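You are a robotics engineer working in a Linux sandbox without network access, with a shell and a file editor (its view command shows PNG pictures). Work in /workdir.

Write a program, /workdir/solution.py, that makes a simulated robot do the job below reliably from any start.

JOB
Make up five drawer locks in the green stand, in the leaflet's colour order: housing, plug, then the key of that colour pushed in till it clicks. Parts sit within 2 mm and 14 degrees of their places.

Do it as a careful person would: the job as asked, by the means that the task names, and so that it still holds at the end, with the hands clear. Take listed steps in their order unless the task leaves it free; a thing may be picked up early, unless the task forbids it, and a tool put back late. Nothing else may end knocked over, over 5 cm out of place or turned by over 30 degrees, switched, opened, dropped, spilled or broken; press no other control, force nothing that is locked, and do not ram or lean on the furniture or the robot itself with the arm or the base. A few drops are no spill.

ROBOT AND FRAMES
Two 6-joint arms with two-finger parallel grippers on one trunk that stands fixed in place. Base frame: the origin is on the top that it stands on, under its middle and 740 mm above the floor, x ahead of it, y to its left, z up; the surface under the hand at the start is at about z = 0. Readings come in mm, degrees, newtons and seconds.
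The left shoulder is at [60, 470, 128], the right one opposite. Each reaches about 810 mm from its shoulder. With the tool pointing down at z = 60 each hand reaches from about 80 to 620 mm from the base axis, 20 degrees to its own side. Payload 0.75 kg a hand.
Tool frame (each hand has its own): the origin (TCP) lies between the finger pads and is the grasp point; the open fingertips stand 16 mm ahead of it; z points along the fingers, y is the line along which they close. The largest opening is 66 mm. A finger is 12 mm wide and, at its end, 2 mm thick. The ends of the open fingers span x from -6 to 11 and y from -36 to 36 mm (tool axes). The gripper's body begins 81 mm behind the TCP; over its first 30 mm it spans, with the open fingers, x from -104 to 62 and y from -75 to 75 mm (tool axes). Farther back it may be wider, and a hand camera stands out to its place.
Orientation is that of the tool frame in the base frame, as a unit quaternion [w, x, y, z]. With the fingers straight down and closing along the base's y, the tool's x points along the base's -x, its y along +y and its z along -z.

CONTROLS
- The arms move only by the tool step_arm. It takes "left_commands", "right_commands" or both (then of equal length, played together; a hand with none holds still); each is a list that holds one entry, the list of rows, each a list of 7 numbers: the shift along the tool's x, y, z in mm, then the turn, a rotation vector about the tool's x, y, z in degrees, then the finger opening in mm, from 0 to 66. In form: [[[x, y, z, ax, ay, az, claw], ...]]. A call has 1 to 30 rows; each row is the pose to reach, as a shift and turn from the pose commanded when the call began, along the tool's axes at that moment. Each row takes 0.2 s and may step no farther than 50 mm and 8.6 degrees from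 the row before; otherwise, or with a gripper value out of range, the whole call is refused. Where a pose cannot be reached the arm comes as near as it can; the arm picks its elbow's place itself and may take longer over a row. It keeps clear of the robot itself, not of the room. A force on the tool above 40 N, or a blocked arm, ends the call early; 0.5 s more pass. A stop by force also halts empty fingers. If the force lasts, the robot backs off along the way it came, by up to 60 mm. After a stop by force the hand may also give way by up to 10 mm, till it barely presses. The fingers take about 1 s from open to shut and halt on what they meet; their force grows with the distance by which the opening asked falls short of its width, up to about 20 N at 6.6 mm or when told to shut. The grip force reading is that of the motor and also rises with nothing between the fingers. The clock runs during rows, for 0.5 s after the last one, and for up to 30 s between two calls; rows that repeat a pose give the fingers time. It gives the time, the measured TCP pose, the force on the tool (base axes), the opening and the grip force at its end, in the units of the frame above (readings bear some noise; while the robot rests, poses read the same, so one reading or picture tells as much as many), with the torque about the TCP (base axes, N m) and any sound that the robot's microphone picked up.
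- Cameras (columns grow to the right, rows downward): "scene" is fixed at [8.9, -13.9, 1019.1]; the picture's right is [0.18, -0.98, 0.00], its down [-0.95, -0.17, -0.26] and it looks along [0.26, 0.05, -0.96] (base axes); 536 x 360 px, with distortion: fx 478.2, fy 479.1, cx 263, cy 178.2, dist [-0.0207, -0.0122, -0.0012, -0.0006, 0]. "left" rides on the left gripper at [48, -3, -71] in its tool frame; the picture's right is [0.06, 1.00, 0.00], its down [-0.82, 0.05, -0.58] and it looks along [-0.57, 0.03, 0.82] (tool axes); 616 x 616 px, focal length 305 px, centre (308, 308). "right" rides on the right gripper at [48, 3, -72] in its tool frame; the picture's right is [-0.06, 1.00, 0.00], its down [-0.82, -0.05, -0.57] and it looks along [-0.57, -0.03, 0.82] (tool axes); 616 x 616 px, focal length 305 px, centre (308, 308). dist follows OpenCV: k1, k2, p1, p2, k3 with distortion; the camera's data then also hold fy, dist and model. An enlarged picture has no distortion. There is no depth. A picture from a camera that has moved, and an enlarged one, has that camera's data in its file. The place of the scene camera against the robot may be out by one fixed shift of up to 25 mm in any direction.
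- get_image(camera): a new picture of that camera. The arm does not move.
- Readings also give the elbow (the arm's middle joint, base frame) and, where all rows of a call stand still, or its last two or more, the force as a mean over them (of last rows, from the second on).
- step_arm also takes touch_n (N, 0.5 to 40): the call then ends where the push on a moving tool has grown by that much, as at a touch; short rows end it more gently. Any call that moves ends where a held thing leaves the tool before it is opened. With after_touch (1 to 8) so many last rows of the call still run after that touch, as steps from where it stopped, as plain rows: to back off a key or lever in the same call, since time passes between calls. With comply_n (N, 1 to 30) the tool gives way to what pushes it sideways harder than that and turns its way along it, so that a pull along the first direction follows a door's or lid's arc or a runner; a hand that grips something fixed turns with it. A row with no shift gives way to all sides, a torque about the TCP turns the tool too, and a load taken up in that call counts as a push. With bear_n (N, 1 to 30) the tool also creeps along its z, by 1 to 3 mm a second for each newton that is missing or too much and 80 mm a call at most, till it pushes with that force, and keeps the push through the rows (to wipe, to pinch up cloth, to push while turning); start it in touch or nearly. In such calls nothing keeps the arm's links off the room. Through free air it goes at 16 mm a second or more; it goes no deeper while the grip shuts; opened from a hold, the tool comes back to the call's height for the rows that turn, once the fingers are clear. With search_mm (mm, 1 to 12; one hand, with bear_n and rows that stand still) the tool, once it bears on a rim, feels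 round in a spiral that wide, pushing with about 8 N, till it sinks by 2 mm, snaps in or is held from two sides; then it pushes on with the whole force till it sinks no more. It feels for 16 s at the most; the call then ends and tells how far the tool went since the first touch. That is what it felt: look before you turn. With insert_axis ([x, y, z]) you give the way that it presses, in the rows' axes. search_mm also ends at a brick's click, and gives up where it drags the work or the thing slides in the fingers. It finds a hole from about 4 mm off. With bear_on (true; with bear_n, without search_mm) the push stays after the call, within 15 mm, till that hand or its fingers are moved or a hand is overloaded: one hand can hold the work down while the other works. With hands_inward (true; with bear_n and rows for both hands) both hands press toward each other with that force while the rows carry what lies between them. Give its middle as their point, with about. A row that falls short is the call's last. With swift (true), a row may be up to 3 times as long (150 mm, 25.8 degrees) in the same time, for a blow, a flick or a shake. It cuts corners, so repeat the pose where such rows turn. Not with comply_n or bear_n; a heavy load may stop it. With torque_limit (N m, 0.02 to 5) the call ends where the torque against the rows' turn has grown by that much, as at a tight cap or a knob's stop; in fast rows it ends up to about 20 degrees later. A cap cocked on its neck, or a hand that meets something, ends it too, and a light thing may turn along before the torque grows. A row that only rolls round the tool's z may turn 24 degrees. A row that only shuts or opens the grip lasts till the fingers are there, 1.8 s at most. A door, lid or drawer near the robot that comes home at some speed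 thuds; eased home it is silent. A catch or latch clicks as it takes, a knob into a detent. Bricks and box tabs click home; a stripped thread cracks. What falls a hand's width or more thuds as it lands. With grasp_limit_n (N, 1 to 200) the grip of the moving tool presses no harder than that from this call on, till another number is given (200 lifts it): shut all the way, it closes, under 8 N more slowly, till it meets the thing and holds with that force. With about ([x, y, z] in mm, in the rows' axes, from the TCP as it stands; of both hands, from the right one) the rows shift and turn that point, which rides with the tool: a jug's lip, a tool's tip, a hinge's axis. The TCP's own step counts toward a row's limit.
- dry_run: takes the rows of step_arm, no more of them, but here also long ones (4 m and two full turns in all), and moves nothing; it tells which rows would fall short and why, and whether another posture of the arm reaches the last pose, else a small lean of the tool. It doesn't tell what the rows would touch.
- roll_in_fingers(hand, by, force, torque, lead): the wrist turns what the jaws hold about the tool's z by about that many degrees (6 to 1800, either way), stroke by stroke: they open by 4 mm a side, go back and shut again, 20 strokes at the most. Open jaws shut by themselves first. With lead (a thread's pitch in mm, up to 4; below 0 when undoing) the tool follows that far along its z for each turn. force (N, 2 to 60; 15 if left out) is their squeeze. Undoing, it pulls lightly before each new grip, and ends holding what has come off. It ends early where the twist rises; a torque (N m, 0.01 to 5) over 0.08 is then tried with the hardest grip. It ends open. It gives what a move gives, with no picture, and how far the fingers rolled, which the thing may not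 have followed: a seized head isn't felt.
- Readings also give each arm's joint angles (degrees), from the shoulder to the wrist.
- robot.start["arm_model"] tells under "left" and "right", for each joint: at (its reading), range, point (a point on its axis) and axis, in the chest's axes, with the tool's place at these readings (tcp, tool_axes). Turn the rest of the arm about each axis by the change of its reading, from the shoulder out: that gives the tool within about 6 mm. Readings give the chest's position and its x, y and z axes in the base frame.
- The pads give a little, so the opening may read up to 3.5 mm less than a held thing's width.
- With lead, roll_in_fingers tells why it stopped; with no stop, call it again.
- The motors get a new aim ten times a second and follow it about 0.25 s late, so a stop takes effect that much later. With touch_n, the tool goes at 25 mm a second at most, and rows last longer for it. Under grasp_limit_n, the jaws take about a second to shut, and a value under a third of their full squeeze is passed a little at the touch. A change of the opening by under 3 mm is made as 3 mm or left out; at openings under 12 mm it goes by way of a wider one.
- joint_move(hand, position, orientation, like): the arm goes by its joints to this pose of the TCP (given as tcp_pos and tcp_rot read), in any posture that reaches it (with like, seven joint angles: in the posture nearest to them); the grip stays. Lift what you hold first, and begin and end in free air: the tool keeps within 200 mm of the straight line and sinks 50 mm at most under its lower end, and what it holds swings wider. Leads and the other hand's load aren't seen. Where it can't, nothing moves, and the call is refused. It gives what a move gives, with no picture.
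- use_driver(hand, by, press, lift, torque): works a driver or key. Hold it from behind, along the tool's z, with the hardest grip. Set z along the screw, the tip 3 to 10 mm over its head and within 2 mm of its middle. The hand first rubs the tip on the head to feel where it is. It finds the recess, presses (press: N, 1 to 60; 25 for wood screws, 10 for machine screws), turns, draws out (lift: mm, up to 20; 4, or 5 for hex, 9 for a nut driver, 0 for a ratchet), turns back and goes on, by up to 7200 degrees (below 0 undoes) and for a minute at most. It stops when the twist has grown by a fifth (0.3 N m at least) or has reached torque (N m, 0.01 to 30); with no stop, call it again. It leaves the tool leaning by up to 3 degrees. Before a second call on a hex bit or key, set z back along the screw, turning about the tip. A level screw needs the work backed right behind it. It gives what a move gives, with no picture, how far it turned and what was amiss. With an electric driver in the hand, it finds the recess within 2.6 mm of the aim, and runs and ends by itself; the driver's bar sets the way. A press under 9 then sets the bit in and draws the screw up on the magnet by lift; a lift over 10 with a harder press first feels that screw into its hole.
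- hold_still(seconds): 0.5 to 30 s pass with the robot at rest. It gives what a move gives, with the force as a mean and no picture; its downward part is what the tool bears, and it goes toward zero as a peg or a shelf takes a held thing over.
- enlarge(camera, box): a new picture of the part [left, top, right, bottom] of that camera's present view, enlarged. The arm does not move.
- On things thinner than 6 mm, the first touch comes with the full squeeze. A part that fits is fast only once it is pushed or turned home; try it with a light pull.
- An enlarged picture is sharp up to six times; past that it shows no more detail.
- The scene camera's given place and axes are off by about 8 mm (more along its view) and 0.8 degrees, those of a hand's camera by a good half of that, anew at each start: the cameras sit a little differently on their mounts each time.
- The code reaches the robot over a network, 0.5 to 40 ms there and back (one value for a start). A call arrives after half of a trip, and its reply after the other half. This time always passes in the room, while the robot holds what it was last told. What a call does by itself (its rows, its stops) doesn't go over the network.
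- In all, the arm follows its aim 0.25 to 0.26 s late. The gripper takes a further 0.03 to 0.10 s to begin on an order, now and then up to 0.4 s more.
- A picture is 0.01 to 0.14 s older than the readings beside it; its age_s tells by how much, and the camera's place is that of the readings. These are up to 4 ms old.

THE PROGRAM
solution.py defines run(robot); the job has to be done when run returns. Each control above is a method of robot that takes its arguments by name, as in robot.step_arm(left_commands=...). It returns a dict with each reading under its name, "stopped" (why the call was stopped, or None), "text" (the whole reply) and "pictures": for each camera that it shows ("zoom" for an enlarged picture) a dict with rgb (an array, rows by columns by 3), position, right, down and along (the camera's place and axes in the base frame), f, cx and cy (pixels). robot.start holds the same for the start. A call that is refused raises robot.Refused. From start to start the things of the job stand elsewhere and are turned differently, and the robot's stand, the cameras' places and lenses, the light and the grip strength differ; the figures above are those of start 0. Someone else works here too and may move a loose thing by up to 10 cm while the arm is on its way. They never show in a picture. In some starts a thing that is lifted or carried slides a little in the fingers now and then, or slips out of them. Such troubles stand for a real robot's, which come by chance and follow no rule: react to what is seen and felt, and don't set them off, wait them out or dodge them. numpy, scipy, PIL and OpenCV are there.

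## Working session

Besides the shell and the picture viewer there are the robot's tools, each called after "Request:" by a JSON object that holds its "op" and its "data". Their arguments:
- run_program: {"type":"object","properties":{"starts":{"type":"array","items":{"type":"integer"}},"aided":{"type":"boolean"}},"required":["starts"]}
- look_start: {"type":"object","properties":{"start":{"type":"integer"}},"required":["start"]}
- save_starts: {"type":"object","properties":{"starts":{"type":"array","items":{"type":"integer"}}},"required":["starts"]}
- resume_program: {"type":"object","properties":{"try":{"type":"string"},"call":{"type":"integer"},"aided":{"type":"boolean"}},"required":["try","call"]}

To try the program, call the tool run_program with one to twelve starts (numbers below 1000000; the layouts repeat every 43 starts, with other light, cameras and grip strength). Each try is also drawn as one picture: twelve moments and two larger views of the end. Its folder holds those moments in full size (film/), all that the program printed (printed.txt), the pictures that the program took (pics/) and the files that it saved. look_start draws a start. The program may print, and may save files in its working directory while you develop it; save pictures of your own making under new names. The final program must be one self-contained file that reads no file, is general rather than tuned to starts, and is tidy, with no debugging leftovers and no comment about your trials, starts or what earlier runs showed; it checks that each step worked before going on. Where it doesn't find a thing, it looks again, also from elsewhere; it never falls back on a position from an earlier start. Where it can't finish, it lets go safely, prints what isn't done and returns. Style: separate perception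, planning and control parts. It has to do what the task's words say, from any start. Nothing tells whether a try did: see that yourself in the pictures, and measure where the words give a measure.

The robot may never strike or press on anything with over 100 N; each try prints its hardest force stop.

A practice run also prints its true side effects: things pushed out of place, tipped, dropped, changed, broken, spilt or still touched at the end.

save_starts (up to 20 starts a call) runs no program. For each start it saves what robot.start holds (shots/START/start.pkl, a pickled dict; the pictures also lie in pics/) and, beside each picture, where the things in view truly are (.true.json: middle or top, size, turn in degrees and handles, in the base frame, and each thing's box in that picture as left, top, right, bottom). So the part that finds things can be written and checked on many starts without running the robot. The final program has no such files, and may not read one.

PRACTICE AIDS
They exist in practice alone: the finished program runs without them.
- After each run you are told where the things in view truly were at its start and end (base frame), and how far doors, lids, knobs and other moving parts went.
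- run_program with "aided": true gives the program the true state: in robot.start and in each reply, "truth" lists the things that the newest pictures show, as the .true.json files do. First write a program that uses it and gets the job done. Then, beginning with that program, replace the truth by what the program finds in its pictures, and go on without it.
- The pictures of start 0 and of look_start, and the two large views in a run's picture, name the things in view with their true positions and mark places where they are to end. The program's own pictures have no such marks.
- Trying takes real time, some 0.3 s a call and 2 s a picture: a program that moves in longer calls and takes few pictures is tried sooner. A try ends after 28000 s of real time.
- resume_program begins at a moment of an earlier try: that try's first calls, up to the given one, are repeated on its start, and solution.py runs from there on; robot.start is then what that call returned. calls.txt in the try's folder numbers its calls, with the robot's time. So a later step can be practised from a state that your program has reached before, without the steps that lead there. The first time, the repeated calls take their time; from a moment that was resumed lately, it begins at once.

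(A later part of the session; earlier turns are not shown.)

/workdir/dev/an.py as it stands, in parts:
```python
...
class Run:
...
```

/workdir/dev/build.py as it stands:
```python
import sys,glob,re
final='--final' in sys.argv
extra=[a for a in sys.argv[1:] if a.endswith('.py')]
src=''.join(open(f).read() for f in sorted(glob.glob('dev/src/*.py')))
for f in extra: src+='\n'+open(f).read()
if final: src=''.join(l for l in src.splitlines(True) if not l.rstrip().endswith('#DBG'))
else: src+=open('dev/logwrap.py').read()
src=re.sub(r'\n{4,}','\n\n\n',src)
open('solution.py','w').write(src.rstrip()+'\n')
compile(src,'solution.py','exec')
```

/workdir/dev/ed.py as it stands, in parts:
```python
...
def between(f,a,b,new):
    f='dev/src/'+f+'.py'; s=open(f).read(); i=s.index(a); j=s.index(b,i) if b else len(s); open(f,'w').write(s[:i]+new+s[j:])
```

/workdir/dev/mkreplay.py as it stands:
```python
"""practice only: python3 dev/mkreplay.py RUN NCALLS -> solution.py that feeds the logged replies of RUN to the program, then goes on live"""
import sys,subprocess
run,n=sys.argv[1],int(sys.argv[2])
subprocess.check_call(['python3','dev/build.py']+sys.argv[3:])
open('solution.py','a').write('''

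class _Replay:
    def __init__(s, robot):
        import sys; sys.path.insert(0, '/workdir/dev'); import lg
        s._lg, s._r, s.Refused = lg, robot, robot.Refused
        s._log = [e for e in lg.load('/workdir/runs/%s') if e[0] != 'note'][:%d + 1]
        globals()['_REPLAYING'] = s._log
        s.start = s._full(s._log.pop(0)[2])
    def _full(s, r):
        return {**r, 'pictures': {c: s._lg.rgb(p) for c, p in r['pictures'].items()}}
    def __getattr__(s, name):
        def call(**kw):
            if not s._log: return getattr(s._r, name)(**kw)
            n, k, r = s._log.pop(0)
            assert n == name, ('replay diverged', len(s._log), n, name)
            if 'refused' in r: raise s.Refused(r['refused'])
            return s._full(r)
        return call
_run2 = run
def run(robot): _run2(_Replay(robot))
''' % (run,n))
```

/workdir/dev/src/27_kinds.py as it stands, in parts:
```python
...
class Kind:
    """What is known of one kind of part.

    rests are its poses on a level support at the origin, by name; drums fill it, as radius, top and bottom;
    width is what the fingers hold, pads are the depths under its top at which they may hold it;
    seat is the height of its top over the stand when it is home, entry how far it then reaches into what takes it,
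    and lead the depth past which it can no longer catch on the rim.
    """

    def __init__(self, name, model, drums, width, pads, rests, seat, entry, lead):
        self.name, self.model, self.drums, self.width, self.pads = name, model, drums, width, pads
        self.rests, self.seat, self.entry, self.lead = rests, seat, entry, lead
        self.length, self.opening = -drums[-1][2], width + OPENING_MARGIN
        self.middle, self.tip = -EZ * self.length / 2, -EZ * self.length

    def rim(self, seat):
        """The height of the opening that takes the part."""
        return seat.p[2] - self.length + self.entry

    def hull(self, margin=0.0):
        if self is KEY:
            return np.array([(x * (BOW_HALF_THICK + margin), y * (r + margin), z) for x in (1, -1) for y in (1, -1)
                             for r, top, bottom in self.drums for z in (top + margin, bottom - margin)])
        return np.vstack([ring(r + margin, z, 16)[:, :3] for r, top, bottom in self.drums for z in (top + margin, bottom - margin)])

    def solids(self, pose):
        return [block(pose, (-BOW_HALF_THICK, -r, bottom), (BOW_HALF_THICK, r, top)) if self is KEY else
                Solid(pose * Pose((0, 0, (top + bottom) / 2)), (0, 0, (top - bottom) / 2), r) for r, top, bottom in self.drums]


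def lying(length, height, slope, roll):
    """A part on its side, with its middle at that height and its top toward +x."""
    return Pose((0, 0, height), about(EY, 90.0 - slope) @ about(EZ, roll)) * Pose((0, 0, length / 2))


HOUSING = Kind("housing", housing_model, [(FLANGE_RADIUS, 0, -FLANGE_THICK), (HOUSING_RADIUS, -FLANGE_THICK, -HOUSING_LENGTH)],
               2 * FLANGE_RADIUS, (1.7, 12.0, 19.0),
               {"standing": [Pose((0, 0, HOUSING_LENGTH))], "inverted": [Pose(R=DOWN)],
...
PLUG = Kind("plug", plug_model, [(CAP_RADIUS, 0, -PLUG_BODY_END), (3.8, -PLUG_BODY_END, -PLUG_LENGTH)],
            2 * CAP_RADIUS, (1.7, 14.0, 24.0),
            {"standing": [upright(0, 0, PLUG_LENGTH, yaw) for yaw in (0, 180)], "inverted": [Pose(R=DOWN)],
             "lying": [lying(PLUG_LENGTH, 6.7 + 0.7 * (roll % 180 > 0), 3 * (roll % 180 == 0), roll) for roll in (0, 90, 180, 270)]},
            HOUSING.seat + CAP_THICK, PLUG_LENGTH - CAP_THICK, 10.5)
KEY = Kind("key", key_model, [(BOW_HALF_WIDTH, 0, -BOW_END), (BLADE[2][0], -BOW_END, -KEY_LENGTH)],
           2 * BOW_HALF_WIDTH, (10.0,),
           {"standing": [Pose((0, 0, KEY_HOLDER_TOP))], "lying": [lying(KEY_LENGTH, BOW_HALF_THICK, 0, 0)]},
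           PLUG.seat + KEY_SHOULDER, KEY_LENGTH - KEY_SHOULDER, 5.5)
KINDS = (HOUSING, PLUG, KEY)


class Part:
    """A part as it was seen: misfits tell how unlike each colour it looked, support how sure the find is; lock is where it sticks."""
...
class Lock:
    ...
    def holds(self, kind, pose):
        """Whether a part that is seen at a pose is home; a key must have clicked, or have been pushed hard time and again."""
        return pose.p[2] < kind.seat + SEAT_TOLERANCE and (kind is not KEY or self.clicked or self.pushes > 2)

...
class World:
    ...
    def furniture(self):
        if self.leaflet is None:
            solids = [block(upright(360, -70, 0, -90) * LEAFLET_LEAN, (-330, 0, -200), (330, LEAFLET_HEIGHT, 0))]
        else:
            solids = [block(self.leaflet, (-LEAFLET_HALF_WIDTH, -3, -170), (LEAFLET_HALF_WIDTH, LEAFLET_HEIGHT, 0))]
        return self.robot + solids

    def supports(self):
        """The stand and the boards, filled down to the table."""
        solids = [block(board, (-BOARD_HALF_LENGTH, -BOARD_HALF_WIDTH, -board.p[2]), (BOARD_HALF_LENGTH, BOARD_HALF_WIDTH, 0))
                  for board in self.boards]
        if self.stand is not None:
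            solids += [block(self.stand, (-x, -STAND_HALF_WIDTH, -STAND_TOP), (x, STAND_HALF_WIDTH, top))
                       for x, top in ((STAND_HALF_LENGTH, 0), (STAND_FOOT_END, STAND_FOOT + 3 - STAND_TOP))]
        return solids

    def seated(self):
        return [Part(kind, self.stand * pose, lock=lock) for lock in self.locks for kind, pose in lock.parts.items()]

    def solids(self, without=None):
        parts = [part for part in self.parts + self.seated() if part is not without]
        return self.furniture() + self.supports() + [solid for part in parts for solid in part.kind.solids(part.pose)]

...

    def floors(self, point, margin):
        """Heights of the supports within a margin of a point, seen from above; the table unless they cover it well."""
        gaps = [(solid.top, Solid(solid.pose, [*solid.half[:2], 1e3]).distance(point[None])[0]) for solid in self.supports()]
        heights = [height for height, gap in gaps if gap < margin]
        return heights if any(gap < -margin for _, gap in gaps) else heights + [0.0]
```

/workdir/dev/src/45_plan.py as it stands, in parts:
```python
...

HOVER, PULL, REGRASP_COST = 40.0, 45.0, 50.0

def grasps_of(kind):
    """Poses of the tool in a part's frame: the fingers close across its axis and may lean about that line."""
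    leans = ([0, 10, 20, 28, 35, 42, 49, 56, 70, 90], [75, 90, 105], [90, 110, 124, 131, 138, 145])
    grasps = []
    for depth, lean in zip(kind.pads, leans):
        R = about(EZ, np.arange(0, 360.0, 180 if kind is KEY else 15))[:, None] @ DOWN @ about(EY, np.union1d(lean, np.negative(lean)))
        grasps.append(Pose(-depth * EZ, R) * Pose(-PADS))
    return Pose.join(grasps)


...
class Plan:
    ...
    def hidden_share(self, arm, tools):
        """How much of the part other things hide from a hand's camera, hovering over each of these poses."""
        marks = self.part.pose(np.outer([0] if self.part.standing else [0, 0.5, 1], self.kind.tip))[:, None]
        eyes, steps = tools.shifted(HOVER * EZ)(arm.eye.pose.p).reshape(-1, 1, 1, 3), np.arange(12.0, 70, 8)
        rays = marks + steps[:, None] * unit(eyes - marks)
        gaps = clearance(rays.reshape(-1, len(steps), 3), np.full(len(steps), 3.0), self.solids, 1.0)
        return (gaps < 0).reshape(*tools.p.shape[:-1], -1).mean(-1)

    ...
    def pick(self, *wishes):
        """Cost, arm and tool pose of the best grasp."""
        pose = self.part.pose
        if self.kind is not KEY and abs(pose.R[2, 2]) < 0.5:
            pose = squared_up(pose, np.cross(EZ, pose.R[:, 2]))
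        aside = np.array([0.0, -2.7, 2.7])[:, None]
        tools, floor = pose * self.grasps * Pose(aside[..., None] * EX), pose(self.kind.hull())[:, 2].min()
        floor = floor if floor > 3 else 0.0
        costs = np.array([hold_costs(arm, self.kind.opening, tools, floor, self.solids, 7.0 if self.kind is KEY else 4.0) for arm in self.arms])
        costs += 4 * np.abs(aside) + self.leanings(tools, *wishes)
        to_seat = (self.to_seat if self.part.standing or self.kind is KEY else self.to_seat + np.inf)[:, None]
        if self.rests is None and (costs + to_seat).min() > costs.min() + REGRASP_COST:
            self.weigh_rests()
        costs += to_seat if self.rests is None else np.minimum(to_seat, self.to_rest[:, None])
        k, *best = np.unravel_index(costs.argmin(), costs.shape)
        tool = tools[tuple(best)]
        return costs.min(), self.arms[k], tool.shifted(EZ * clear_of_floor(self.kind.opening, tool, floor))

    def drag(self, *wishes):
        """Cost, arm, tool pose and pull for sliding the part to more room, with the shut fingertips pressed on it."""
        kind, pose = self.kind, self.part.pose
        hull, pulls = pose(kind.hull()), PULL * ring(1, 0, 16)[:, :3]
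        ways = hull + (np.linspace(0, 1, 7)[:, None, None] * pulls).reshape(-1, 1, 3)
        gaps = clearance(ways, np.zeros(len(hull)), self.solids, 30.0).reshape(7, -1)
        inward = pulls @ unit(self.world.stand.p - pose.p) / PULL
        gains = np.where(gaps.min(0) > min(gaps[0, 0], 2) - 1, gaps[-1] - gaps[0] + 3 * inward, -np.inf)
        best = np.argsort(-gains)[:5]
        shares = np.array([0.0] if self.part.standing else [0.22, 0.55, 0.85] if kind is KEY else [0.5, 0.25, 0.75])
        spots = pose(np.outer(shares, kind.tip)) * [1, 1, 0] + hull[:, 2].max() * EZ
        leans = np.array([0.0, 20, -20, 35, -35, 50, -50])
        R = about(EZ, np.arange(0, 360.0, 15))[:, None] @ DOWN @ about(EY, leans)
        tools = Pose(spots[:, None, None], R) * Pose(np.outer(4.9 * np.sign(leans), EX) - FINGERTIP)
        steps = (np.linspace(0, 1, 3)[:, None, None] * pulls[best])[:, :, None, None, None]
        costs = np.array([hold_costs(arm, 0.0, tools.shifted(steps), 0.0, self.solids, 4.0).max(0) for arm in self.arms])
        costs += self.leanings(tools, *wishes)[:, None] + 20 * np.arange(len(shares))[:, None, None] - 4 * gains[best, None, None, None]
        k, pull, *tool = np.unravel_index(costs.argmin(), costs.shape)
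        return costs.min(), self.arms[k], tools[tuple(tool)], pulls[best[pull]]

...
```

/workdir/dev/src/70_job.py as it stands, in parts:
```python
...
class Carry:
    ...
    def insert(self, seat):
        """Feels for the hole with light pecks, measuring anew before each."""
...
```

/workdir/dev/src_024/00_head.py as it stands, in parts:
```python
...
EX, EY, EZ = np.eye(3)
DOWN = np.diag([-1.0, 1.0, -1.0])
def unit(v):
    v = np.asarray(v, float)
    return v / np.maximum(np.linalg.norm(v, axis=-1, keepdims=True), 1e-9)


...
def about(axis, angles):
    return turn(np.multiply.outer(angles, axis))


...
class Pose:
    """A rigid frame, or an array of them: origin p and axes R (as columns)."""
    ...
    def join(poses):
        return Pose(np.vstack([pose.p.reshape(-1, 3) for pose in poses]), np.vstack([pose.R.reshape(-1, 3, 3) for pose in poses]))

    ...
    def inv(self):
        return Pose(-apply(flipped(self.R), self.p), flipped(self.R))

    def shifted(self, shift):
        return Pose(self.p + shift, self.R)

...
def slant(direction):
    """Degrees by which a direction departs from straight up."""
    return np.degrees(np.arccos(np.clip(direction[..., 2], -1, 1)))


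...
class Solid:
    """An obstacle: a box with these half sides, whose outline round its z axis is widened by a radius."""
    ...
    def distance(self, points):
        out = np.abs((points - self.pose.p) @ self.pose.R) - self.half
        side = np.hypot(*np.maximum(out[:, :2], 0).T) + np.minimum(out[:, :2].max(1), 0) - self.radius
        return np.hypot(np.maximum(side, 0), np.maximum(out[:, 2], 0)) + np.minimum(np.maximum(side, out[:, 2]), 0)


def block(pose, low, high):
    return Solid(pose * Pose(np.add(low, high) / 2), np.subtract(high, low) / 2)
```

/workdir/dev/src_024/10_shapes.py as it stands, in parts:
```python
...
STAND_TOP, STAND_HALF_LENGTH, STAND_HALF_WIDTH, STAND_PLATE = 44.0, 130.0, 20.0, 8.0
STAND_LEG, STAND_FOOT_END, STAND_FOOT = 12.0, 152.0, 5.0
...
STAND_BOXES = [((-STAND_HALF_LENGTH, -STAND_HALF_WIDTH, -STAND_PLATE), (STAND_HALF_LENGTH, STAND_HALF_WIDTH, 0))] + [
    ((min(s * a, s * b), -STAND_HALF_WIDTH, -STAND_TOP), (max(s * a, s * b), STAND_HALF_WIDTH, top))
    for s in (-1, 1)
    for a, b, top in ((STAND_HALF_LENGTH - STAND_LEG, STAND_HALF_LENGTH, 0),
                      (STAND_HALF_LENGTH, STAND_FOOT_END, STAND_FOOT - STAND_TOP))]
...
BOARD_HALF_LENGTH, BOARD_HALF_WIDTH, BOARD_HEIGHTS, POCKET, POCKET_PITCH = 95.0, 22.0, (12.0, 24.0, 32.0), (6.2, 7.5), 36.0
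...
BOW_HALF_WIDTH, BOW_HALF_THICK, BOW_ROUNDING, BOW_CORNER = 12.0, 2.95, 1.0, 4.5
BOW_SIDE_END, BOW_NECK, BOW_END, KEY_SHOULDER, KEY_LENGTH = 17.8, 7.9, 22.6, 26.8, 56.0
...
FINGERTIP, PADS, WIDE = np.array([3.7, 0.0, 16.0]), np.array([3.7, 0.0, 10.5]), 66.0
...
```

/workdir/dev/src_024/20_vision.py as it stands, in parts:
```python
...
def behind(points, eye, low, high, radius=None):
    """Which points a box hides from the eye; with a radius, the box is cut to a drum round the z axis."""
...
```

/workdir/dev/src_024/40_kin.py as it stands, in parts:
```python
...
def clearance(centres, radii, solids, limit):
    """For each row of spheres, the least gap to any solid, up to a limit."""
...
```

Request:
{"op": "resume_program", "data": {"try": "027_start24", "call": 807}}

```text
start 24: the program ran to its end; ended at 1281 s after 147 calls; force stops 0; side effects: none; picture: runs/029_start24/film.png
truly, at the start (base frame, mm): drawer lock housing middle [308.0, 327.0, 10.0], turned -13.0 degrees; green-capped plug middle [269.0, -133.0, 17.0], turned -20.0 degrees; drawer lock housing middle [233.0, 134.0, 12.0], turned 85.0 degrees; blue-capped plug middle [427.0, 103.0, 17.0], turned -105.0 degrees; drawer lock housing middle [195.0, 32.0, 12.0], turned -105.0 degrees; white-capped plug middle [319.0, 100.0, 17.0], turned 12.0 degrees; drawer lock housing middle [262.0, -7.0, 12.0], turned 118.0 degrees; red-capped plug middle [442.0, -35.0, 17.0], turned 161.0 degrees; drawer lock housing middle [420.0, -128.0, 12.0], turned 153.0 degrees; yellow-capped plug middle [401.0, 315.0, 17.0], turned -109.0 degrees; green key middle [386.0, -246.0, 31.0], turned -94.0 degrees; blue key middle [379.0, -354.0, 31.0], turned -94.0 degrees; white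 key middle [384.0, -282.0, 31.0], turned -94.0 degrees; red key middle [388.0, -210.0, 31.0], turned -94.0 degrees; yellow key middle [381.0, -318.0, 31.0], turned -94.0 degrees; plug holder middle [371.0, 263.0, 12.0], turned -87.0 degrees
truly, at the end (base frame, mm): drawer lock housing middle [315.0, 20.0, 35.0], turned 90.0 degrees; green-capped plug middle [315.0, 19.0, 34.0], turned 87.0 degrees; drawer lock housing middle [315.0, -30.0, 35.0], turned 90.0 degrees; blue-capped plug middle [315.0, -30.0, 34.0], turned -90.0 degrees; drawer lock housing middle [315.0, -80.0, 35.0], turned 90.0 degrees; white-capped plug middle [315.0, -80.0, 34.0], turned 93.0 degrees; drawer lock housing middle [315.0, -130.0, 35.0], turned 90.0 degrees; red-capped plug middle [315.0, -130.0, 34.0], turned 87.0 degrees; drawer lock housing middle [315.0, -180.0, 35.0], turned 89.0 degrees; yellow-capped plug middle [315.0, -180.0, 34.0], turned 87.0 degrees; green key middle [315.0, 19.0, 50.0], turned -94.0 degrees; blue key middle [315.0, -30.0, 50.0], turned -89.0 degrees; white key middle [316.0, -80.0, 50.0], turned -87.0 degrees; red key middle [141.0, -76.0, 3.0], turned 77.0 degrees; yellow key middle [382.0, -318.0, 31.0], turned -93.0 degrees; key holder middle [384.0, -282.0, 16.0], turned -93.0 degrees
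the right arm was stopped: stopped in row 2 (right hand): the held thing left the tool; the commanded pose is now the measured one
(42, 10, 0, 200) tips [[-5.4, -17.5], [0.5, -9.7]] fz 5.0 moved [-2.7  1.2 -7.2] score 0.71 22.4 22.4
(42, 10, 0, 6) tips [[-7.0, -17.5], [-1.0, -9.8]] fz 9.5 moved [-1.9  1.7 -7.9] score 0.68 22.7 22.1
(42, 4, 0, 200) tips [[-7.4, -11.2], [-1.7, -3.2]] fz 10.1 moved [-4.3  0.  -3.7] score 0.69 22.1 22.1
(42, 14, 0, 200) tips [[-8.9, -21.7], [-3.0, -13.9]] fz 2.5 moved [ 0.3  0.8 -0.8] score 0.71 23.2 23.2
(42, 10, -2, 200) tips [[-5.9, -17.7], [0.1, -9.9]] fz 16.7 moved [ 2.4  1.3 -7.3] score 0.67 22.7 22.7
(30, 10, 0, 200) tips [[-4.1, -16.8], [0.2, -7.9]] fz 2.3 moved [-0.5  0.6 -5.7] score 0.72 22.4 22.4
(35, 7, 0, 200) tips [[-3.1, -14.5], [1.9, -6.0]] fz 5.5 moved [ 3.2  1.7 -6.3] score 0.67 22.4 22.4
(50, 10, 0, 200) tips [[-11.7, -16.7], [-4.7, -9.9]] fz 8.7 moved [ 1.6 -0.2 -0.5] score 0.81 0.0 0.0
(20, 10, 0, 200) tips [[-3.9, -17.6], [-1.3, -8.2]] fz 3.0 moved [-0.8  0.7 -6.7] score 0.75 22.1 22.1
Not done: the key of the red lock, the key of the yellow lock
```

```bash
cd /workdir; sed -i "s/^VARIANTS = .*/VARIANTS = [(42, 14, 0, 200), (42, 14, -1.5, 200), (42, 12, 0, 200), (42, 16, 0, 200), (42, 18, 0, 200), (35, 14, 0, 200), (35, 16, 0, 200), (20, 14, 0, 200), (10, 10, 0, 200), (10, 14, 0, 200), (0, 10, 0, 200), (-20, 10, 0, 200), (-20, 14, 0, 200), (42, 15, 1.5, 200)]/" dev/x_look.py; python3 dev/mkreplay.py 027_start24 807 dev/x_look.py
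```

```text
(no output)
```

Request:
{"op": "resume_program", "data": {"try": "027_start24", "call": 807}}

```text
start 24: the program ran to its end; ended at 1368 s after 225 calls; force stops 0; side effects: none; picture: runs/030_start24/film.png
truly, at the start (base frame, mm): drawer lock housing middle [308.0, 327.0, 10.0], turned -13.0 degrees; green-capped plug middle [269.0, -133.0, 17.0], turned -20.0 degrees; drawer lock housing middle [233.0, 134.0, 12.0], turned 85.0 degrees; blue-capped plug middle [427.0, 103.0, 17.0], turned -105.0 degrees; drawer lock housing middle [195.0, 32.0, 12.0], turned -105.0 degrees; white-capped plug middle [319.0, 100.0, 17.0], turned 12.0 degrees; drawer lock housing middle [262.0, -7.0, 12.0], turned 118.0 degrees; red-capped plug middle [442.0, -35.0, 17.0], turned 161.0 degrees; drawer lock housing middle [420.0, -128.0, 12.0], turned 153.0 degrees; yellow-capped plug middle [401.0, 315.0, 17.0], turned -109.0 degrees; green key middle [386.0, -246.0, 31.0], turned -94.0 degrees; blue key middle [379.0, -354.0, 31.0], turned -94.0 degrees; white key middle [384.0, -282.0, 31.0], turned -94.0 degrees; red key middle [388.0, -210.0, 31.0], turned -94.0 degrees; yellow key middle [381.0, -318.0, 31.0], turned -94.0 degrees; plug holder middle [371.0, 263.0, 12.0], turned -87.0 degrees
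truly, at the end (base frame, mm): drawer lock housing middle [315.0, 20.0, 35.0], turned 90.0 degrees; green-capped plug middle [315.0, 19.0, 34.0], turned 87.0 degrees; drawer lock housing middle [315.0, -30.0, 35.0], turned 90.0 degrees; blue-capped plug middle [315.0, -30.0, 34.0], turned -90.0 degrees; drawer lock housing middle [315.0, -80.0, 35.0], turned 90.0 degrees; white-capped plug middle [315.0, -80.0, 34.0], turned 93.0 degrees; drawer lock housing middle [315.0, -130.0, 35.0], turned 90.0 degrees; red-capped plug middle [315.0, -130.0, 34.0], turned 87.0 degrees; drawer lock housing middle [315.0, -180.0, 35.0], turned 89.0 degrees; yellow-capped plug middle [315.0, -180.0, 34.0], turned 87.0 degrees; green key middle [315.0, 19.0, 50.0], turned -94.0 degrees; blue key middle [315.0, -30.0, 50.0], turned -89.0 degrees; white key middle [316.0, -80.0, 50.0], turned -87.0 degrees; red key middle [165.0, -105.0, 3.0], turned 68.0 degrees; yellow key middle [382.0, -318.0, 31.0], turned -93.0 degrees; key holder middle [384.0, -282.0, 16.0], turned -93.0 degrees
the right arm was stopped: stopped in row 2 (right hand): the held thing left the tool; the commanded pose is now the measured one
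(42, 14, 0, 200) tips [[-4.7, -22.2], [1.3, -14.4]] fz 3.2 moved [1.9 0.4 0. ] score 0.69 23.5 23.5
(42, 14, -1.5, 200) tips [[-10.4, -22.1], [-4.4, -14.3]] fz 15.0 moved [1.1 0.2 0.3] score 0.78 0.0 0.0
(42, 12, 0, 200) tips [[-5.5, -19.3], [0.5, -11.6]] fz 11.1 moved [ 2.7  0.9 -8.2] score 0.68 22.7 22.7
(42, 16, 0, 200) tips [[-5.1, -22.9], [0.8, -15.0]] fz 2.6 moved [ 0.   1.1 -0.1] score 0.70 23.5 23.5
(42, 18, 0, 200) tips [[-4.9, -25.0], [1.1, -17.2]] fz 5.7 moved [0.1 0.5 0. ] score 0.69 23.8 23.8
(35, 14, 0, 200) tips [[-3.1, -21.0], [2.0, -12.5]] fz 5.8 moved [ 2.8  0.2 -0.7] score 0.70 23.5 23.5
(35, 16, 0, 200) tips [[-3.2, -23.4], [1.8, -14.9]] fz 3.3 moved [ 2.7 -0.3 -0.6] score 0.70 23.5 23.5
(20, 14, 0, 200) tips [[-0.7, -20.8], [1.8, -11.3]] fz 2.7 moved [0.1 2.5 0.2] score 0.68 23.5 23.5
(10, 10, 0, 200) tips [[1.7, -16.9], [1.4, -7.1]] fz 2.9 moved [-0.1  0.3  0.2] score 0.61 23.5 23.5
(10, 14, 0, 200) tips [[3.5, -20.1], [3.0, -10.3]] fz 10.6 moved [ 0.1  1.3 -0.3] score 0.60 23.5 23.5
(0, 10, 0, 200) tips [[3.1, -15.1], [2.3, -5.3]] fz 1.9 moved [-0.1  0.9  0. ] score 0.61 23.5 23.5
(-20, 10, 0, 200) tips [[3.0, -13.8], [-1.0, -4.9]] fz 6.3 moved [-0.1  0.5 -0.1] score 0.60 23.5 23.5
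(-20, 14, 0, 200) tips [[3.2, -17.8], [-0.9, -8.8]] fz 10.1 moved [0.1 0.5 0.3] score 0.55 23.5 23.5
(42, 15, 1.5, 200) tips [[-4.7, -22.1], [1.3, -14.3]] fz 7.4 moved [0.1 3.1 0.2] score 0.70 23.5 23.5
Not done: the key of the red lock, the key of the yellow lock
```

```bash
cd /workdir; rm dev/x_look.py; export OMP_NUM_THREADS=1 OPENBLAS_NUM_THREADS=1; cat > dev/t44.py <<'EOF'
from an import *
from collections import defaultdict
D=defaultdict(list)
for d in sorted(glob.glob('runs/02[1-4]_*')):
    if not os.path.exists(d+'/log.pkl'): continue
    R=Run(d); first=False
    for i,(n,kw,r) in enumerate(R.log):
        if n!='note': continue
        if 'pick' in kw: pk=kw
        if 'grasp' in kw: first=True; ig=i
        if 'held' in kw and first:
            first=False; s=pk['side']; w=R.log[ig+1][2][s+'_grip_width']; g=kw['guess']
            rel=np.degrees(np.arctan2(-g.R[0,2],-g.R[2,2])); st=slant(pk['part'].R[:,2])<30
            dep=-g.inv()(PADS)[2]; sh=kw['held'].inv()(PADS)-g.inv()(PADS)
            D[pk['kind'],st,int(round(rel/14)*14)].append((w,dep,sh[2]))
for k in sorted(D):
    a=np.array(D[k]); print(k,len(a),'w %.1f..%.1f mean %.1f'%(a[:,0].min(),a[:,0].max(),a[:,0].mean()),'depth %.1f'%a[:,1].mean(),'slide mean %.1f max %.1f'%(a[:,2].mean(),a[:,2].max()))
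EOF
python3 dev/t44.py
```

```text
('housing', np.False_, -84) 1 w 18.0..18.0 mean 18.0 depth 11.3 slide mean -0.2 max -0.2
('housing', np.False_, -70) 1 w 18.0..18.0 mean 18.0 depth 11.9 slide mean -0.2 max -0.2
('housing', np.False_, -42) 1 w 21.4..21.4 mean 21.4 depth 1.3 slide mean 0.6 max 0.6
('housing', np.False_, 42) 8 w 21.3..21.8 mean 21.6 depth 1.7 slide mean -0.1 max 0.5
('housing', np.False_, 56) 1 w 21.3..21.3 mean 21.3 depth 4.3 slide mean 0.6 max 0.6
('housing', np.False_, 84) 3 w 18.0..21.8 mean 19.3 depth 11.0 slide mean -0.2 max 1.2
('housing', np.True_, -28) 2 w 21.4..21.4 mean 21.4 depth 2.0 slide mean -0.1 max 0.1
('housing', np.True_, 0) 90 w 21.1..21.8 mean 21.5 depth 2.0 slide mean 0.0 max 0.7
('housing', np.True_, 14) 12 w 20.4..21.8 mean 21.3 depth 1.8 slide mean -0.3 max 2.5
('housing', np.True_, 28) 2 w 21.1..21.4 mean 21.2 depth 1.6 slide mean 0.1 max 0.4
('key', np.False_, -98) 1 w 23.5..23.5 mean 23.5 depth 8.7 slide mean -0.8 max -0.8
('key', np.False_, -84) 2 w 23.1..23.1 mean 23.1 depth 9.0 slide mean -0.1 max 0.2
('key', np.False_, -42) 1 w 22.3..22.3 mean 22.3 depth 10.1 slide mean 7.5 max 7.5
('key', np.False_, 42) 2 w 21.8..22.1 mean 22.0 depth 9.5 slide mean 8.2 max 8.7
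('key', np.False_, 56) 1 w 22.3..22.3 mean 22.3 depth 10.9 slide mean 6.5 max 6.5
('key', np.True_, -28) 1 w 23.1..23.1 mean 23.1 depth 7.1 slide mean -0.2 max -0.2
('key', np.True_, -14) 2 w 23.0..23.1 mean 23.1 depth 9.7 slide mean 0.3 max 0.9
('key', np.True_, 0) 71 w 23.0..23.6 mean 23.3 depth 10.2 slide mean -0.1 max 1.9
('key', np.True_, 14) 16 w 23.0..23.5 mean 23.3 depth 10.1 slide mean 0.0 max 4.2
('key', np.True_, 28) 3 w 23.1..23.3 mean 23.2 depth 8.7 slide mean -0.5 max -0.5
('key', np.True_, 42) 1 w 23.4..23.4 mean 23.4 depth 13.9 slide mean -1.0 max -1.0
('plug', np.False_, -112) 1 w 14.6..14.6 mean 14.6 depth 22.9 slide mean 0.0 max 0.0
('plug', np.False_, -56) 1 w 13.7..13.7 mean 13.7 depth 0.9 slide mean 2.0 max 2.0
('plug', np.False_, -42) 4 w 13.6..14.3 mean 14.0 depth 2.4 slide mean 1.4 max 2.8
('plug', np.False_, 42) 1 w 14.1..14.1 mean 14.1 depth 1.4 slide mean 0.3 max 0.3
('plug', np.False_, 56) 5 w 13.5..14.7 mean 13.9 depth 2.7 slide mean 0.9 max 2.7
('plug', np.False_, 84) 1 w 14.6..14.6 mean 14.6 depth 15.6 slide mean 0.3 max 0.3
('plug', np.False_, 98) 1 w 14.1..14.1 mean 14.1 depth 1.7 slide mean 1.0 max 1.0
('plug', np.True_, -14) 5 w 11.3..14.2 mean 13.2 depth 3.1 slide mean 0.5 max 1.3
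('plug', np.True_, 0) 73 w 13.4..14.6 mean 13.6 depth 2.1 slide mean -0.1 max 1.8
('plug', np.True_, 14) 17 w 13.4..14.5 mean 13.8 depth 1.8 slide mean -0.3 max 0.8
('plug', np.True_, 28) 6 w 13.6..14.6 mean 14.0 depth 1.4 slide mean 0.0 max 0.4
```

```bash
cd /workdir; cat dev/src/20_vision.py; sed -n '/^def key_model/,/^def /p' dev/src/25_models.py
```

```text
# ---------------------------------------------------------------- perception: pictures and edge fitting


class View:
    """A picture together with its camera."""

    def __init__(self, picture):
        axes = np.array([picture["right"], picture["down"], picture["along"]], float).T
        self.camera = Pose(picture["position"], orthonormal(axes))
        self.focal = np.array([picture["f"], picture.get("fy", picture["f"])], float)
        self.centre = np.array([picture["cx"], picture["cy"]], float)
        self.dist = picture.get("dist")
        self.rgb = np.ascontiguousarray(picture["rgb"])
        self.size = np.array(self.rgb.shape[1::-1])
        self.hidden = np.zeros(self.rgb.shape[:2], np.uint8)
        self.forget()

    def forget(self):
        """Frees the filtered copies of the picture."""
        self._tones, self._fields = {}, {}

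    def tone(self, blur=0.7):
        """Logarithm of the smoothed colours, in which contrasts don't depend on the light."""
        blur = round(blur, 1)
        if blur not in self._tones:
            self._tones[blur] = np.log(cv2.GaussianBlur(self.rgb.astype(np.float32), (0, 0), blur) + 20)
        return self._tones[blur]

    def field(self, spread):
        """For each pixel and each of eight directions, how near (on the scale of spread pixels) such an edge lies."""
        spread = max(1, round(spread))
        if spread not in self._fields:
            shrink = max(1, spread // 3)
            tone = self.tone(max(0.8, 0.5 * shrink))[shrink // 2::shrink, shrink // 2::shrink]
            gx, gy = (cv2.Sobel(tone, cv2.CV_32F, *axis) / 4 for axis in ((1, 0), (0, 1)))
            sizes = np.stack([contrast(gx * np.cos(a) + gy * np.sin(a), 0)[1] for a in np.arange(8) * np.pi / 8], -1)
            best = sizes.max(-1, keepdims=True) + 1e-6
            sizes = (0.5 * best ** 2 / (best ** 2 + 0.06 ** 2) + 0.5 * best / (best + 0.2)) * (sizes / best) ** 8
            disc = cv2.getStructuringElement(cv2.MORPH_ELLIPSE, (2 * round(0.6 * spread / shrink - 0.3) + 1,) * 2)
            near = cv2.GaussianBlur(cv2.dilate(sizes.astype(np.float32), disc), (0, 0), 0.5 * spread / shrink)
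            near -= 0.6 * near.mean(-1, keepdims=True) + 0.08
            near[self.hidden[shrink // 2::shrink, shrink // 2::shrink] > 0] = 0
            self._fields[spread] = np.pad(near, ((1, 1), (1, 1), (0, 0))), shrink
        return self._fields[spread]

    def depth(self, points):
        return (np.asarray(points, float) - self.camera.p) @ self.camera.R[:, 2]

    def scale(self, point):
        """Pixels to the millimetre at a point."""
        return self.focal[0] / max(float(self.depth(point)), 10.0)

    def project(self, points):
        local = (np.asarray(points, float) - self.camera.p) @ self.camera.R
        xy = local[..., :2] / np.maximum(local[..., 2:], 1.0)
        if self.dist is not None:
            k1, k2, p1, p2, k3 = self.dist
            x, y = xy[..., 0], xy[..., 1]
            r = np.minimum(x * x + y * y, 1.5)
            gain = 1 + r * (k1 + r * (k2 + r * k3))
            xy = np.stack([x * gain + 2 * p1 * x * y + p2 * (r + 2 * x * x),
                           y * gain + 2 * p2 * x * y + p1 * (r + 2 * y * y)], -1)
        return xy * self.focal + self.centre

    def ray(self, uv):
        xy = (np.asarray(uv, float) - self.centre) / self.focal
        return np.concatenate([xy, np.ones_like(xy[..., :1])], -1) @ self.camera.R.T

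    def on_level(self, uv, z):
        ray = self.ray(uv)
        return self.camera.p + ray * (z - self.camera.p[2]) / np.minimum(ray[..., 2:], -1e-3)

    def shows(self, uv, margin=3):
        inside = np.all((uv >= margin) & (uv < self.size - margin), -1)
        at = np.clip(uv, 0, self.size - 1).astype(int)
        return inside & (self.hidden[at[..., 1], at[..., 0]] == 0)

    def hide(self, points):
        """Marks the outline of a convex body as not to be looked at."""
        hull = cv2.convexHull(np.clip(self.project(points), -2e4, 2e4).astype(np.int32))
        cv2.fillConvexPoly(self.hidden, hull, 1)


def sample(image, uv):
    """Bilinear samples of an image; uv counts from the picture's corner."""
    uv = np.asarray(uv, np.float32) - 0.5
    flat = uv.reshape(-1, 2)
    count = len(flat)
    flat = np.pad(flat, ((0, -count % 512), (0, 0))).reshape(-1, 512, 2)
    out = cv2.remap(image, flat, None, cv2.INTER_LINEAR, borderMode=cv2.BORDER_REPLICATE)
    return out.reshape(-1, *image.shape[2:])[:count].reshape(*uv.shape[:-1], *image.shape[2:])


def strokes(points, gap, closed=False, dark=0):
    """Edge samples along a polyline, as rows of point, tangent and dark side (1 left, -1 right, 0 either)."""
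    points = np.asarray(points, float)
    if closed:
        points = np.vstack([points, points[:1]])
    rows = []
        n = max(1, int(round(np.linalg.norm(b - a) / gap)))
        at = a + (np.arange(n)[:, None] + 0.5) / n * (b - a)
        rows.append(np.c_[at, np.tile(unit(b - a), (n, 1)), np.full(n, dark)])
    return np.vstack(rows)


def ring(radius, z, count, dark=0):
    """Edge samples of a level circle round the z axis; its inside is on the left."""
    a = (np.arange(count) + 0.5) * 2 * np.pi / count
    c, s, zero = np.cos(a), np.sin(a), np.zeros(count)
    return np.c_[radius * c, radius * s, zero + z, -s, c, zero, zero + dark]


def placed(edges, pose):
    return np.c_[pose(edges[:, :3]), edges[:, 3:6] @ pose.R.T, edges[:, 6]]


def behind(points, eye, low, high, radius=None):
    """Which points a box hides from the eye; with a radius, the box is cut to a drum round the z axis."""
    way = eye - points
    way = np.where(np.abs(way) < 1e-9, 1e-9, way)
    a, b = (np.array(low) + 0.05 - points) / way, (np.array(high) - 0.05 - points) / way
    enter, leave = np.minimum(a, b).max(1), np.maximum(a, b).min(1)
    if radius is not None:
        square = (way[:, :2] ** 2).sum(1)
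        nearest = -(points[:, :2] * way[:, :2]).sum(1) / square
        miss = ((points[:, :2] + nearest[:, None] * way[:, :2]) ** 2).sum(1)
        half = np.sqrt(np.maximum((radius - 0.05) ** 2 - miss, 0) / square)
        enter, leave = np.maximum(enter, nearest - half), np.minimum(leave, nearest + half)
    return (enter < leave) & (leave > 0) & (enter < 1)


def image_edges(view, edges):
    """Where edge samples fall in a view, and the normals that point to their right side."""
    uv = view.project(edges[:, :3])
    along = unit(view.project(edges[:, :3] + 0.1 * edges[:, 3:6]) - uv)
    return uv, np.c_[-along[:, 1], along[:, 0]]


def contrast(change, dark):
    """Strength, 0 to 1, of colour steps; a step with the wrong side dark counts for nothing."""
    size = (change ** 2).mean(-1) + 2 * change.var(-1)
    size = size * (change.sum(-1) * dark >= 0)
    return size / (size + 0.045 ** 2), np.sqrt(size)


def edge_peaks(view, uv, normal, dark, reach):
    """Offsets and strengths of the colour steps on each normal, within reach pixels."""
    step = max(1.0, round(reach / 10))
    half = int(np.ceil(reach / step)) + 2
    offsets = np.arange(-half, half + 1) * step
    at = uv[:, None] + offsets[None, :, None] * normal[:, None]
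    along = (normal[:, ::-1] * [1, -1])[:, None] * 1.5 * step
    image = view.tone(0.7 * step)
    profile = (sample(image, at - along) + sample(image, at) + sample(image, at + along)) / 3
    strength, size = contrast(profile[:, 2:] - profile[:, :-2], dark[:, None])
    before, here, after = size[:, :-2], size[:, 1:-1], size[:, 2:]
    peak = (here > before) & (here >= after)
    fine = 0.5 * (before - after) / np.minimum(before - 2 * here + after, -1e-9)
    return offsets[2:-2] + np.where(peak, fine, 0) * step, peak * strength[:, 1:-1] * (0.8 + 0.2 * here / (here + 0.2))


class Fit:
    """Result of an edge fit: the pose, the share of edges met, and how many were in sight."""

    def __init__(self, pose, score=0.0, count=0, information=None):
        self.pose, self.score, self.count, self.information = pose, score, count, information

    @property
    def evidence(self):
        return (self.score - 0.3) * self.count


def fit_edges(sights, pose, slack, reaches, prior=None):
    """Moves a pose till the edges of its model lie on the colour steps of the pictures.

    sights are pairs of a view and a model, which gives the edges that an eye in the model's frame sees.
    slack is the expected error of the prior pose in mm and degrees, reaches the search widths in mm.
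    """
    prior = pose if prior is None else prior
    stiffness = 1 / np.maximum(np.asarray(slack, float), 1e-3) ** 2
    fit = Fit(pose)
    for reach in reaches:
        found = []
        for view, model in sights:
            edges = placed(model(pose.inv()(view.camera.p)), pose)
            uv, normal = image_edges(view, edges)
            keep = view.shows(uv) & (view.depth(edges[:, :3]) > 15)
            if keep.sum() < 3:
                continue
            edges, uv, normal = edges[keep], uv[keep], normal[keep]
            pixels = max(2.5, reach * view.scale(edges[:, :3].mean(0)))
            gradient = np.stack([((view.project(edges[:, :3] + 0.01 * e) - uv) * normal).sum(1) for e in np.eye(3)], 1)
            jac = 100 * np.c_[gradient, np.radians(np.cross(edges[:, :3] - pose.p, gradient))]
            found.append((jac, *edge_peaks(view, uv, normal, edges[:, 6], pixels), pixels))
        if not found:
            return Fit(pose)
        step, off = np.zeros(6), pose.minus(prior)
        for share in (0.6, 0.45, 0.33, 0.25, 0.25):
            lhs, rhs, met = np.diag(stiffness), -stiffness * off, []
            for jac, offsets, strengths, pixels in found:
                sigma = max(0.8, share * pixels)
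                liking = strengths * np.exp(-0.5 * ((offsets - (jac @ step)[:, None]) / sigma) ** 2)
                best = liking.argmax(1)[:, None]
                liking, target = np.take_along_axis(liking, best, 1)[:, 0], np.take_along_axis(offsets, best, 1)[:, 0]
                weight = liking / sigma ** 2
                lhs, rhs = lhs + jac.T @ (jac * weight[:, None]), rhs + jac.T @ (weight * target)
                met.append(liking)
            step = np.linalg.solve(lhs, rhs)
        met = np.concatenate(met)
        pose = pose.nudged(step)
        fit = Fit(pose, float(met.mean()), len(met), lhs)
    return fit


def support_of(view, edges, centre):
    """How well the picture bears out a model's edges all round its centre: the mean over the worse half of eight sectors."""
    uv, normal = image_edges(view, edges)
    offsets, strengths = edge_peaks(view, uv, normal, edges[:, 6], max(2.5, view.scale(centre)))
    met = np.where(view.shows(uv), (strengths * np.exp(-0.5 * (offsets / max(1.0, 0.3 * view.scale(centre))) ** 2)).max(1), 0.2)
    sectors = (np.arctan2(*(uv - view.project(centre)).T) // (np.pi / 4)).astype(int) % 8
    return np.sort([met[sectors == k].mean() if (sectors == k).any() else 0.5 for k in range(8)])[:4].mean()


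def slide_scores(view, edges, shifts, blur):
    """How well edges meet the picture's colour steps under each of some shifts in space."""
    uv, normal = image_edges(view, edges)
    at = view.project(edges[None, :, :3] + shifts[:, None])
    image, side = view.tone(blur), normal * blur * 1.4
    strength, size = contrast(sample(image, at + side) - sample(image, at - side), edges[:, 6])
    seen = view.shows(at)
    strength = 0.5 * strength + 0.5 * size / (size + 0.15)
    return ((strength - 0.2) * seen).mean(1)


def match(view, edges, p, R, spread):
    """How well a model's edges meet those of the picture, for many poses given as origins p and axes R."""
    field, shrink = view.field(spread)
    local = np.float32(view.camera.R.T @ R)
    origin = np.float32((p - view.camera.p) @ view.camera.R)
    scores = []
    for k in range(0, len(p), 1500):
        at = local[k:k + 1500] @ np.float32(edges[:, :3].T) + origin[k:k + 1500, :, None]
        along = local[k:k + 1500] @ np.float32(edges[:, 3:6].T)
        depth = np.maximum(at[:, 2], 1)
        x, y = at[:, 0] / depth, at[:, 1] / depth
        way = np.rint(np.arctan2(along[:, 0] - x * along[:, 2], y * along[:, 2] - along[:, 1]) * (8 / np.pi)).astype(int) % 8
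        u, v = (np.clip((c * np.float32(f) + np.float32(centre)) / shrink + 1, 0, limit - 1).astype(int)
                for c, f, centre, limit in zip((x, y), view.focal, view.centre, field.shape[1::-1]))
        scores.append(field[v, u, way].mean(1))
    return np.concatenate(scores)


def hunt(view, edges, p, R, slack, spreads, count=4, crowd=1500):
    """The few best poses of a model, bred from many rough ones with ever smaller changes.

    slack is the first change across the line of sight and along it in mm, and of tilt and turn in degrees;
    spreads are the ever smaller distances in mm over which an edge counts as met.
    """
    random = np.random.default_rng(0)
    scale = view.scale(np.median(p, 0))
    probe = edges[::max(1, len(edges) // 6), :3]
    for round_, spread in enumerate(spreads):
        order = np.argsort(-match(view, edges, p, R, spread * scale))[:crowd]
        p, R = p[order], R[order]
        marks = view.project(probe @ R.transpose(0, 2, 1) + p[:, None])
        free, kept = np.ones(len(p), bool), []
        last = round_ == len(spreads) - 1
        while free.any() and len(kept) < (count if last else count + 40 // (1 + round_)):
            kept.append(free.argmax())
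            free &= np.abs(marks - marks[kept[-1]]).max((1, 2)) > 1.5 * spread * scale
        if last:
            return [Pose(p[k], R[k]) for k in kept]
        parents = np.resize(kept, crowd)
        step = random.normal(size=(crowd, 7)) * np.array(slack)[[0, 0, 0, 1, 2, 2, 3]] * spread / spreads[0]
        step *= random.uniform(0.2, 1, (crowd, 1)) * (np.arange(crowd) >= len(kept))[:, None]
        p = p[parents] + step[:, :3] * [1, 1, 0] + step[:, 3:4] * unit(p[parents] - view.camera.p)
        R = Rotation.from_rotvec(step[:, 4:], degrees=True).as_matrix() @ R[parents]


def spread_out(poses, shifts):
    """Origins and axes of each pose under each shift."""
    return (np.concatenate([pose.p + shifts for pose in poses]),
            np.concatenate([np.broadcast_to(pose.R, (len(shifts), 3, 3)) for pose in poses]))
def key_model(gap=1.0, seated=False):
    angles, inner = np.radians([0, 30, 60, 90]), BOW_CORNER - BOW_ROUNDING
    half = np.vstack([[BOW_HALF_WIDTH - BOW_CORNER, -BOW_CORNER] + inner * np.c_[np.cos(angles), np.sin(angles)],
                      [(BOW_HALF_WIDTH - BOW_ROUNDING, -BOW_SIDE_END), (BOW_NECK, BOW_ROUNDING - BOW_END)]])
    corners = np.array([(sx * (BOW_HALF_THICK - BOW_ROUNDING), sy * y, z) for y, z in half for sx in (1, -1) for sy in (1, -1)])
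    solids = [((-BOW_HALF_THICK, -y, -z), (BOW_HALF_THICK, y, 0)) for y, z in ((BOW_HALF_WIDTH, BOW_SIDE_END), (BOW_NECK + 1, BOW_END))]
    y, top, bottom = RING_SLOT

    def model(eye):
        parts = [outline(corners, BOW_ROUNDING, eye, 0.6 * gap)]
        if abs(eye[0]) > 0.15 * np.linalg.norm(eye):
            x = np.sign(eye[0]) * BOW_HALF_THICK
            parts.append(strokes([(x, y, -top), (x, -y, -top), (x, -y, -bottom), (x, y, -bottom)], gap, closed=True))
        if not seated:
            blade = np.array([(np.sign(eye[0]) * BLADE_HALF_THICK, *corner) for corner in BLADE] + [(0, 0.1, -KEY_LENGTH)])
            parts += [in_sight(strokes(blade * [1, side, 1], 0.8 * gap), eye, solids) for side in (1, -1)]
        return np.vstack(parts)

    return model


def board_model(height, gap=4.0):
```

```bash
cd /workdir; python3 - <<'EOF'
import sys; sys.path.insert(0,'dev'); from ed import *
# grasps as a table per kind
sub('27_kinds','''    width is what the fingers hold, pads are the depths under its top at which they may hold it;''','''    width is what the fingers hold, holds are the depths under its top at which they may, each with their leans to its axis;''')
sub('27_kinds','drums, width, pads, rests','drums, width, holds, rests')
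sub('27_kinds','self.width, self.pads = name, model, drums, width, pads','self.width, self.holds = name, model, drums, width, holds')
sub('27_kinds','''HOUSING = Kind(''','''def propped(tilt):
    """A key that is turned so from lying flat, with its lowest corner on the support."""
    pose = Pose(R=tilt) * lying(KEY_LENGTH, 0, 0, 0)
    return pose.shifted(-pose(KEY.hull())[:, 2].min() * EZ)


FROM_TOP, FROM_SIDE, FROM_TIP = (0, 10, 20, 28, 35, 42, 49, 56, 70, 90), (75, 90, 105), (90, 110, 124, 131, 138, 145)
HOUSING = Kind(''')
sub('27_kinds','(1.7, 12.0, 19.0)','{1.7: FROM_TOP, 12.0: FROM_SIDE, 19.0: FROM_TIP}')
sub('27_kinds','(1.7, 14.0, 24.0)','{1.7: FROM_TOP, 14.0: FROM_SIDE, 24.0: FROM_TIP}')
sub('27_kinds','2 * BOW_HALF_WIDTH, (10.0,),','2 * BOW_HALF_WIDTH, {10.0: (0, 10, 20, 28, 35, 90, 110, 124, 138, 152, 166, 180), 15.0: (42, 49, 56, 70, 80)},')
sub('27_kinds','''KINDS = (HOUSING, PLUG, KEY)
''','''KINDS = (HOUSING, PLUG, KEY)
PROPPED_KEYS = [propped(about(EY, slope) @ about(EX, roll)) for slope, roll in
                ((25, 0), (50, 0), (72, 0), (-25, 0), (-50, 0), (-72, 0), (-12, 35), (-12, -35), (-12, 70), (-12, -70))]
''')
between('45_plan','    leans = ([0, 10','    return Pose.join(grasps)','''    grasps = []
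    for depth, leans in kind.holds.items():
        R = about(EZ, np.arange(0, 360.0, 180 if kind is KEY else 15))[:, None] @ DOWN @ about(EY, np.union1d(leans, np.negative(leans)))
        grasps.append(Pose(-depth * EZ, R) * Pose(-PADS))
''')
sub('45_plan','HOVER, PULL, REGRASP_COST = 40.0, 45.0, 50.0','''HOVER, PULL = 40.0, 45.0
# What it costs to set a part down and take it anew, and to lay it aside however it may come to lie.
REGRASP_COST, ASIDE_COST = 50.0, 330.0''')
sub('45_plan','np.minimum(to_seat, self.to_rest[:, None])\n','np.minimum(to_seat, self.to_rest[:, None]).clip(max=ASIDE_COST)\n')
sub('45_plan','''        spots = pose(np.outer(shares, kind.tip)) * [1, 1, 0] + hull[:, 2].max() * EZ
''','''        spots = pose(np.outer(shares, kind.tip)) + (hull[:, 2].max() - max(pose.p[2], pose(kind.tip)[2])) * EZ
''')
sub('45_plan','''        eyes, steps = tools.shifted(HOVER * EZ)(arm.eye.pose.p).reshape(-1, 1, 1, 3), np.arange(12.0, 70, 8)
        rays = marks + steps[:, None] * unit(eyes - marks)
        gaps = clearance(rays.reshape(-1, len(steps), 3), np.full(len(steps), 3.0), self.solids, 1.0)
''','''        eyes, steps = tools.shifted(HOVER * EZ)(arm.eye.pose.p).reshape(-1, 1, 1, 3), np.arange(12.0, 70, 8)
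        rays = marks + steps[:, None] * unit(eyes - marks)
        gaps = clearance(rays.reshape(-1, len(steps), 3), np.full(len(steps), 3.0), self.world.solids(self.part, filled=False), 1.0)
''')
between('27_kinds','    def supports(self):','    def seated(self):','''    def supports(self, filled=True):
        """The boards and the stand; the stand filled down to the table, or open under its plate."""
        solids = [block(board, (-BOARD_HALF_LENGTH, -BOARD_HALF_WIDTH, -board.p[2]), (BOARD_HALF_LENGTH, BOARD_HALF_WIDTH, 0))
                  for board in self.boards]
        boxes = [((-x, -STAND_HALF_WIDTH, -STAND_TOP), (x, STAND_HALF_WIDTH, top))
                 for x, top in ((STAND_HALF_LENGTH, 0), (STAND_FOOT_END, STAND_FOOT + 3 - STAND_TOP))]
        return solids + [block(self.stand, *box) for box in (boxes if filled else STAND_BOXES) if self.stand is not None]

    def hides(self, points, eye):
        """Which points the boards and the stand hide from an eye."""
        return np.any([behind(solid.pose.inv()(points), solid.pose.inv()(eye), 1.5 - solid.half, solid.half - 1.5)
                       for solid in self.supports(filled=False)], 0)

''')
sub('27_kinds','''    def solids(self, without=None):''','''    def solids(self, without=None, filled=True):''')
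sub('27_kinds','self.furniture() + self.supports() + [','self.furniture() + self.supports(filled) + [')
between('27_kinds','    def floors(self, point, margin):',None,'''    def floors(self, point, margin):
        """Heights of the supports within a margin of a point, seen from above; the table unless a board covers it well."""
        gaps = [(solid.top, Solid(solid.pose, [*solid.half[:2], 1e3]).distance(point[None])[0]) for solid in self.supports()]
        heights = [height for height, gap in gaps if gap < margin]
        return heights if any(gap < -margin for _, gap in gaps[:len(self.boards)]) else heights + [0.0]
''')
EOF
grep -n "STAND_BOXES" dev/src/*.py; sed -n '/^def clearance/,/^def arm_clear/p' dev/src/40_kin.py
```

```text
dev/src/10_shapes.py:11:STAND_BOXES = [((-STAND_HALF_LENGTH, -STAND_HALF_WIDTH, -STAND_PLATE), (STAND_HALF_LENGTH, STAND_HALF_WIDTH, 0))] + [
dev/src/25_models.py:64:        return in_sight(edges, eye, STAND_BOXES)
dev/src/27_kinds.py:128:        return solids + [block(self.stand, *box) for box in (boxes if filled else STAND_BOXES) if self.stand is not None]
def clearance(centres, radii, solids, limit):
    """For each row of spheres, the least gap to any solid, up to a limit."""
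    gaps = np.full(centres.shape[:2], float(limit))
    x, y, z = np.ascontiguousarray(np.moveaxis(centres, -1, 0), np.float32)
    for solid in solids:
        low, high, margin = solid.corners.min(0), solid.corners.max(0), np.float32(radii + limit)
        near = (z < high[2] + margin) & (x > low[0] - margin) & (x < high[0] + margin) & (y > low[1] - margin) & (y < high[1] + margin)
        rows, columns = np.nonzero(near)
        gaps[rows, columns] = np.minimum(gaps[rows, columns], solid.distance(centres[rows, columns]) - radii[columns])
    return gaps.min(1)


def arm_clearance(chain, q, spheres, solids, limit, table=0.0):
```

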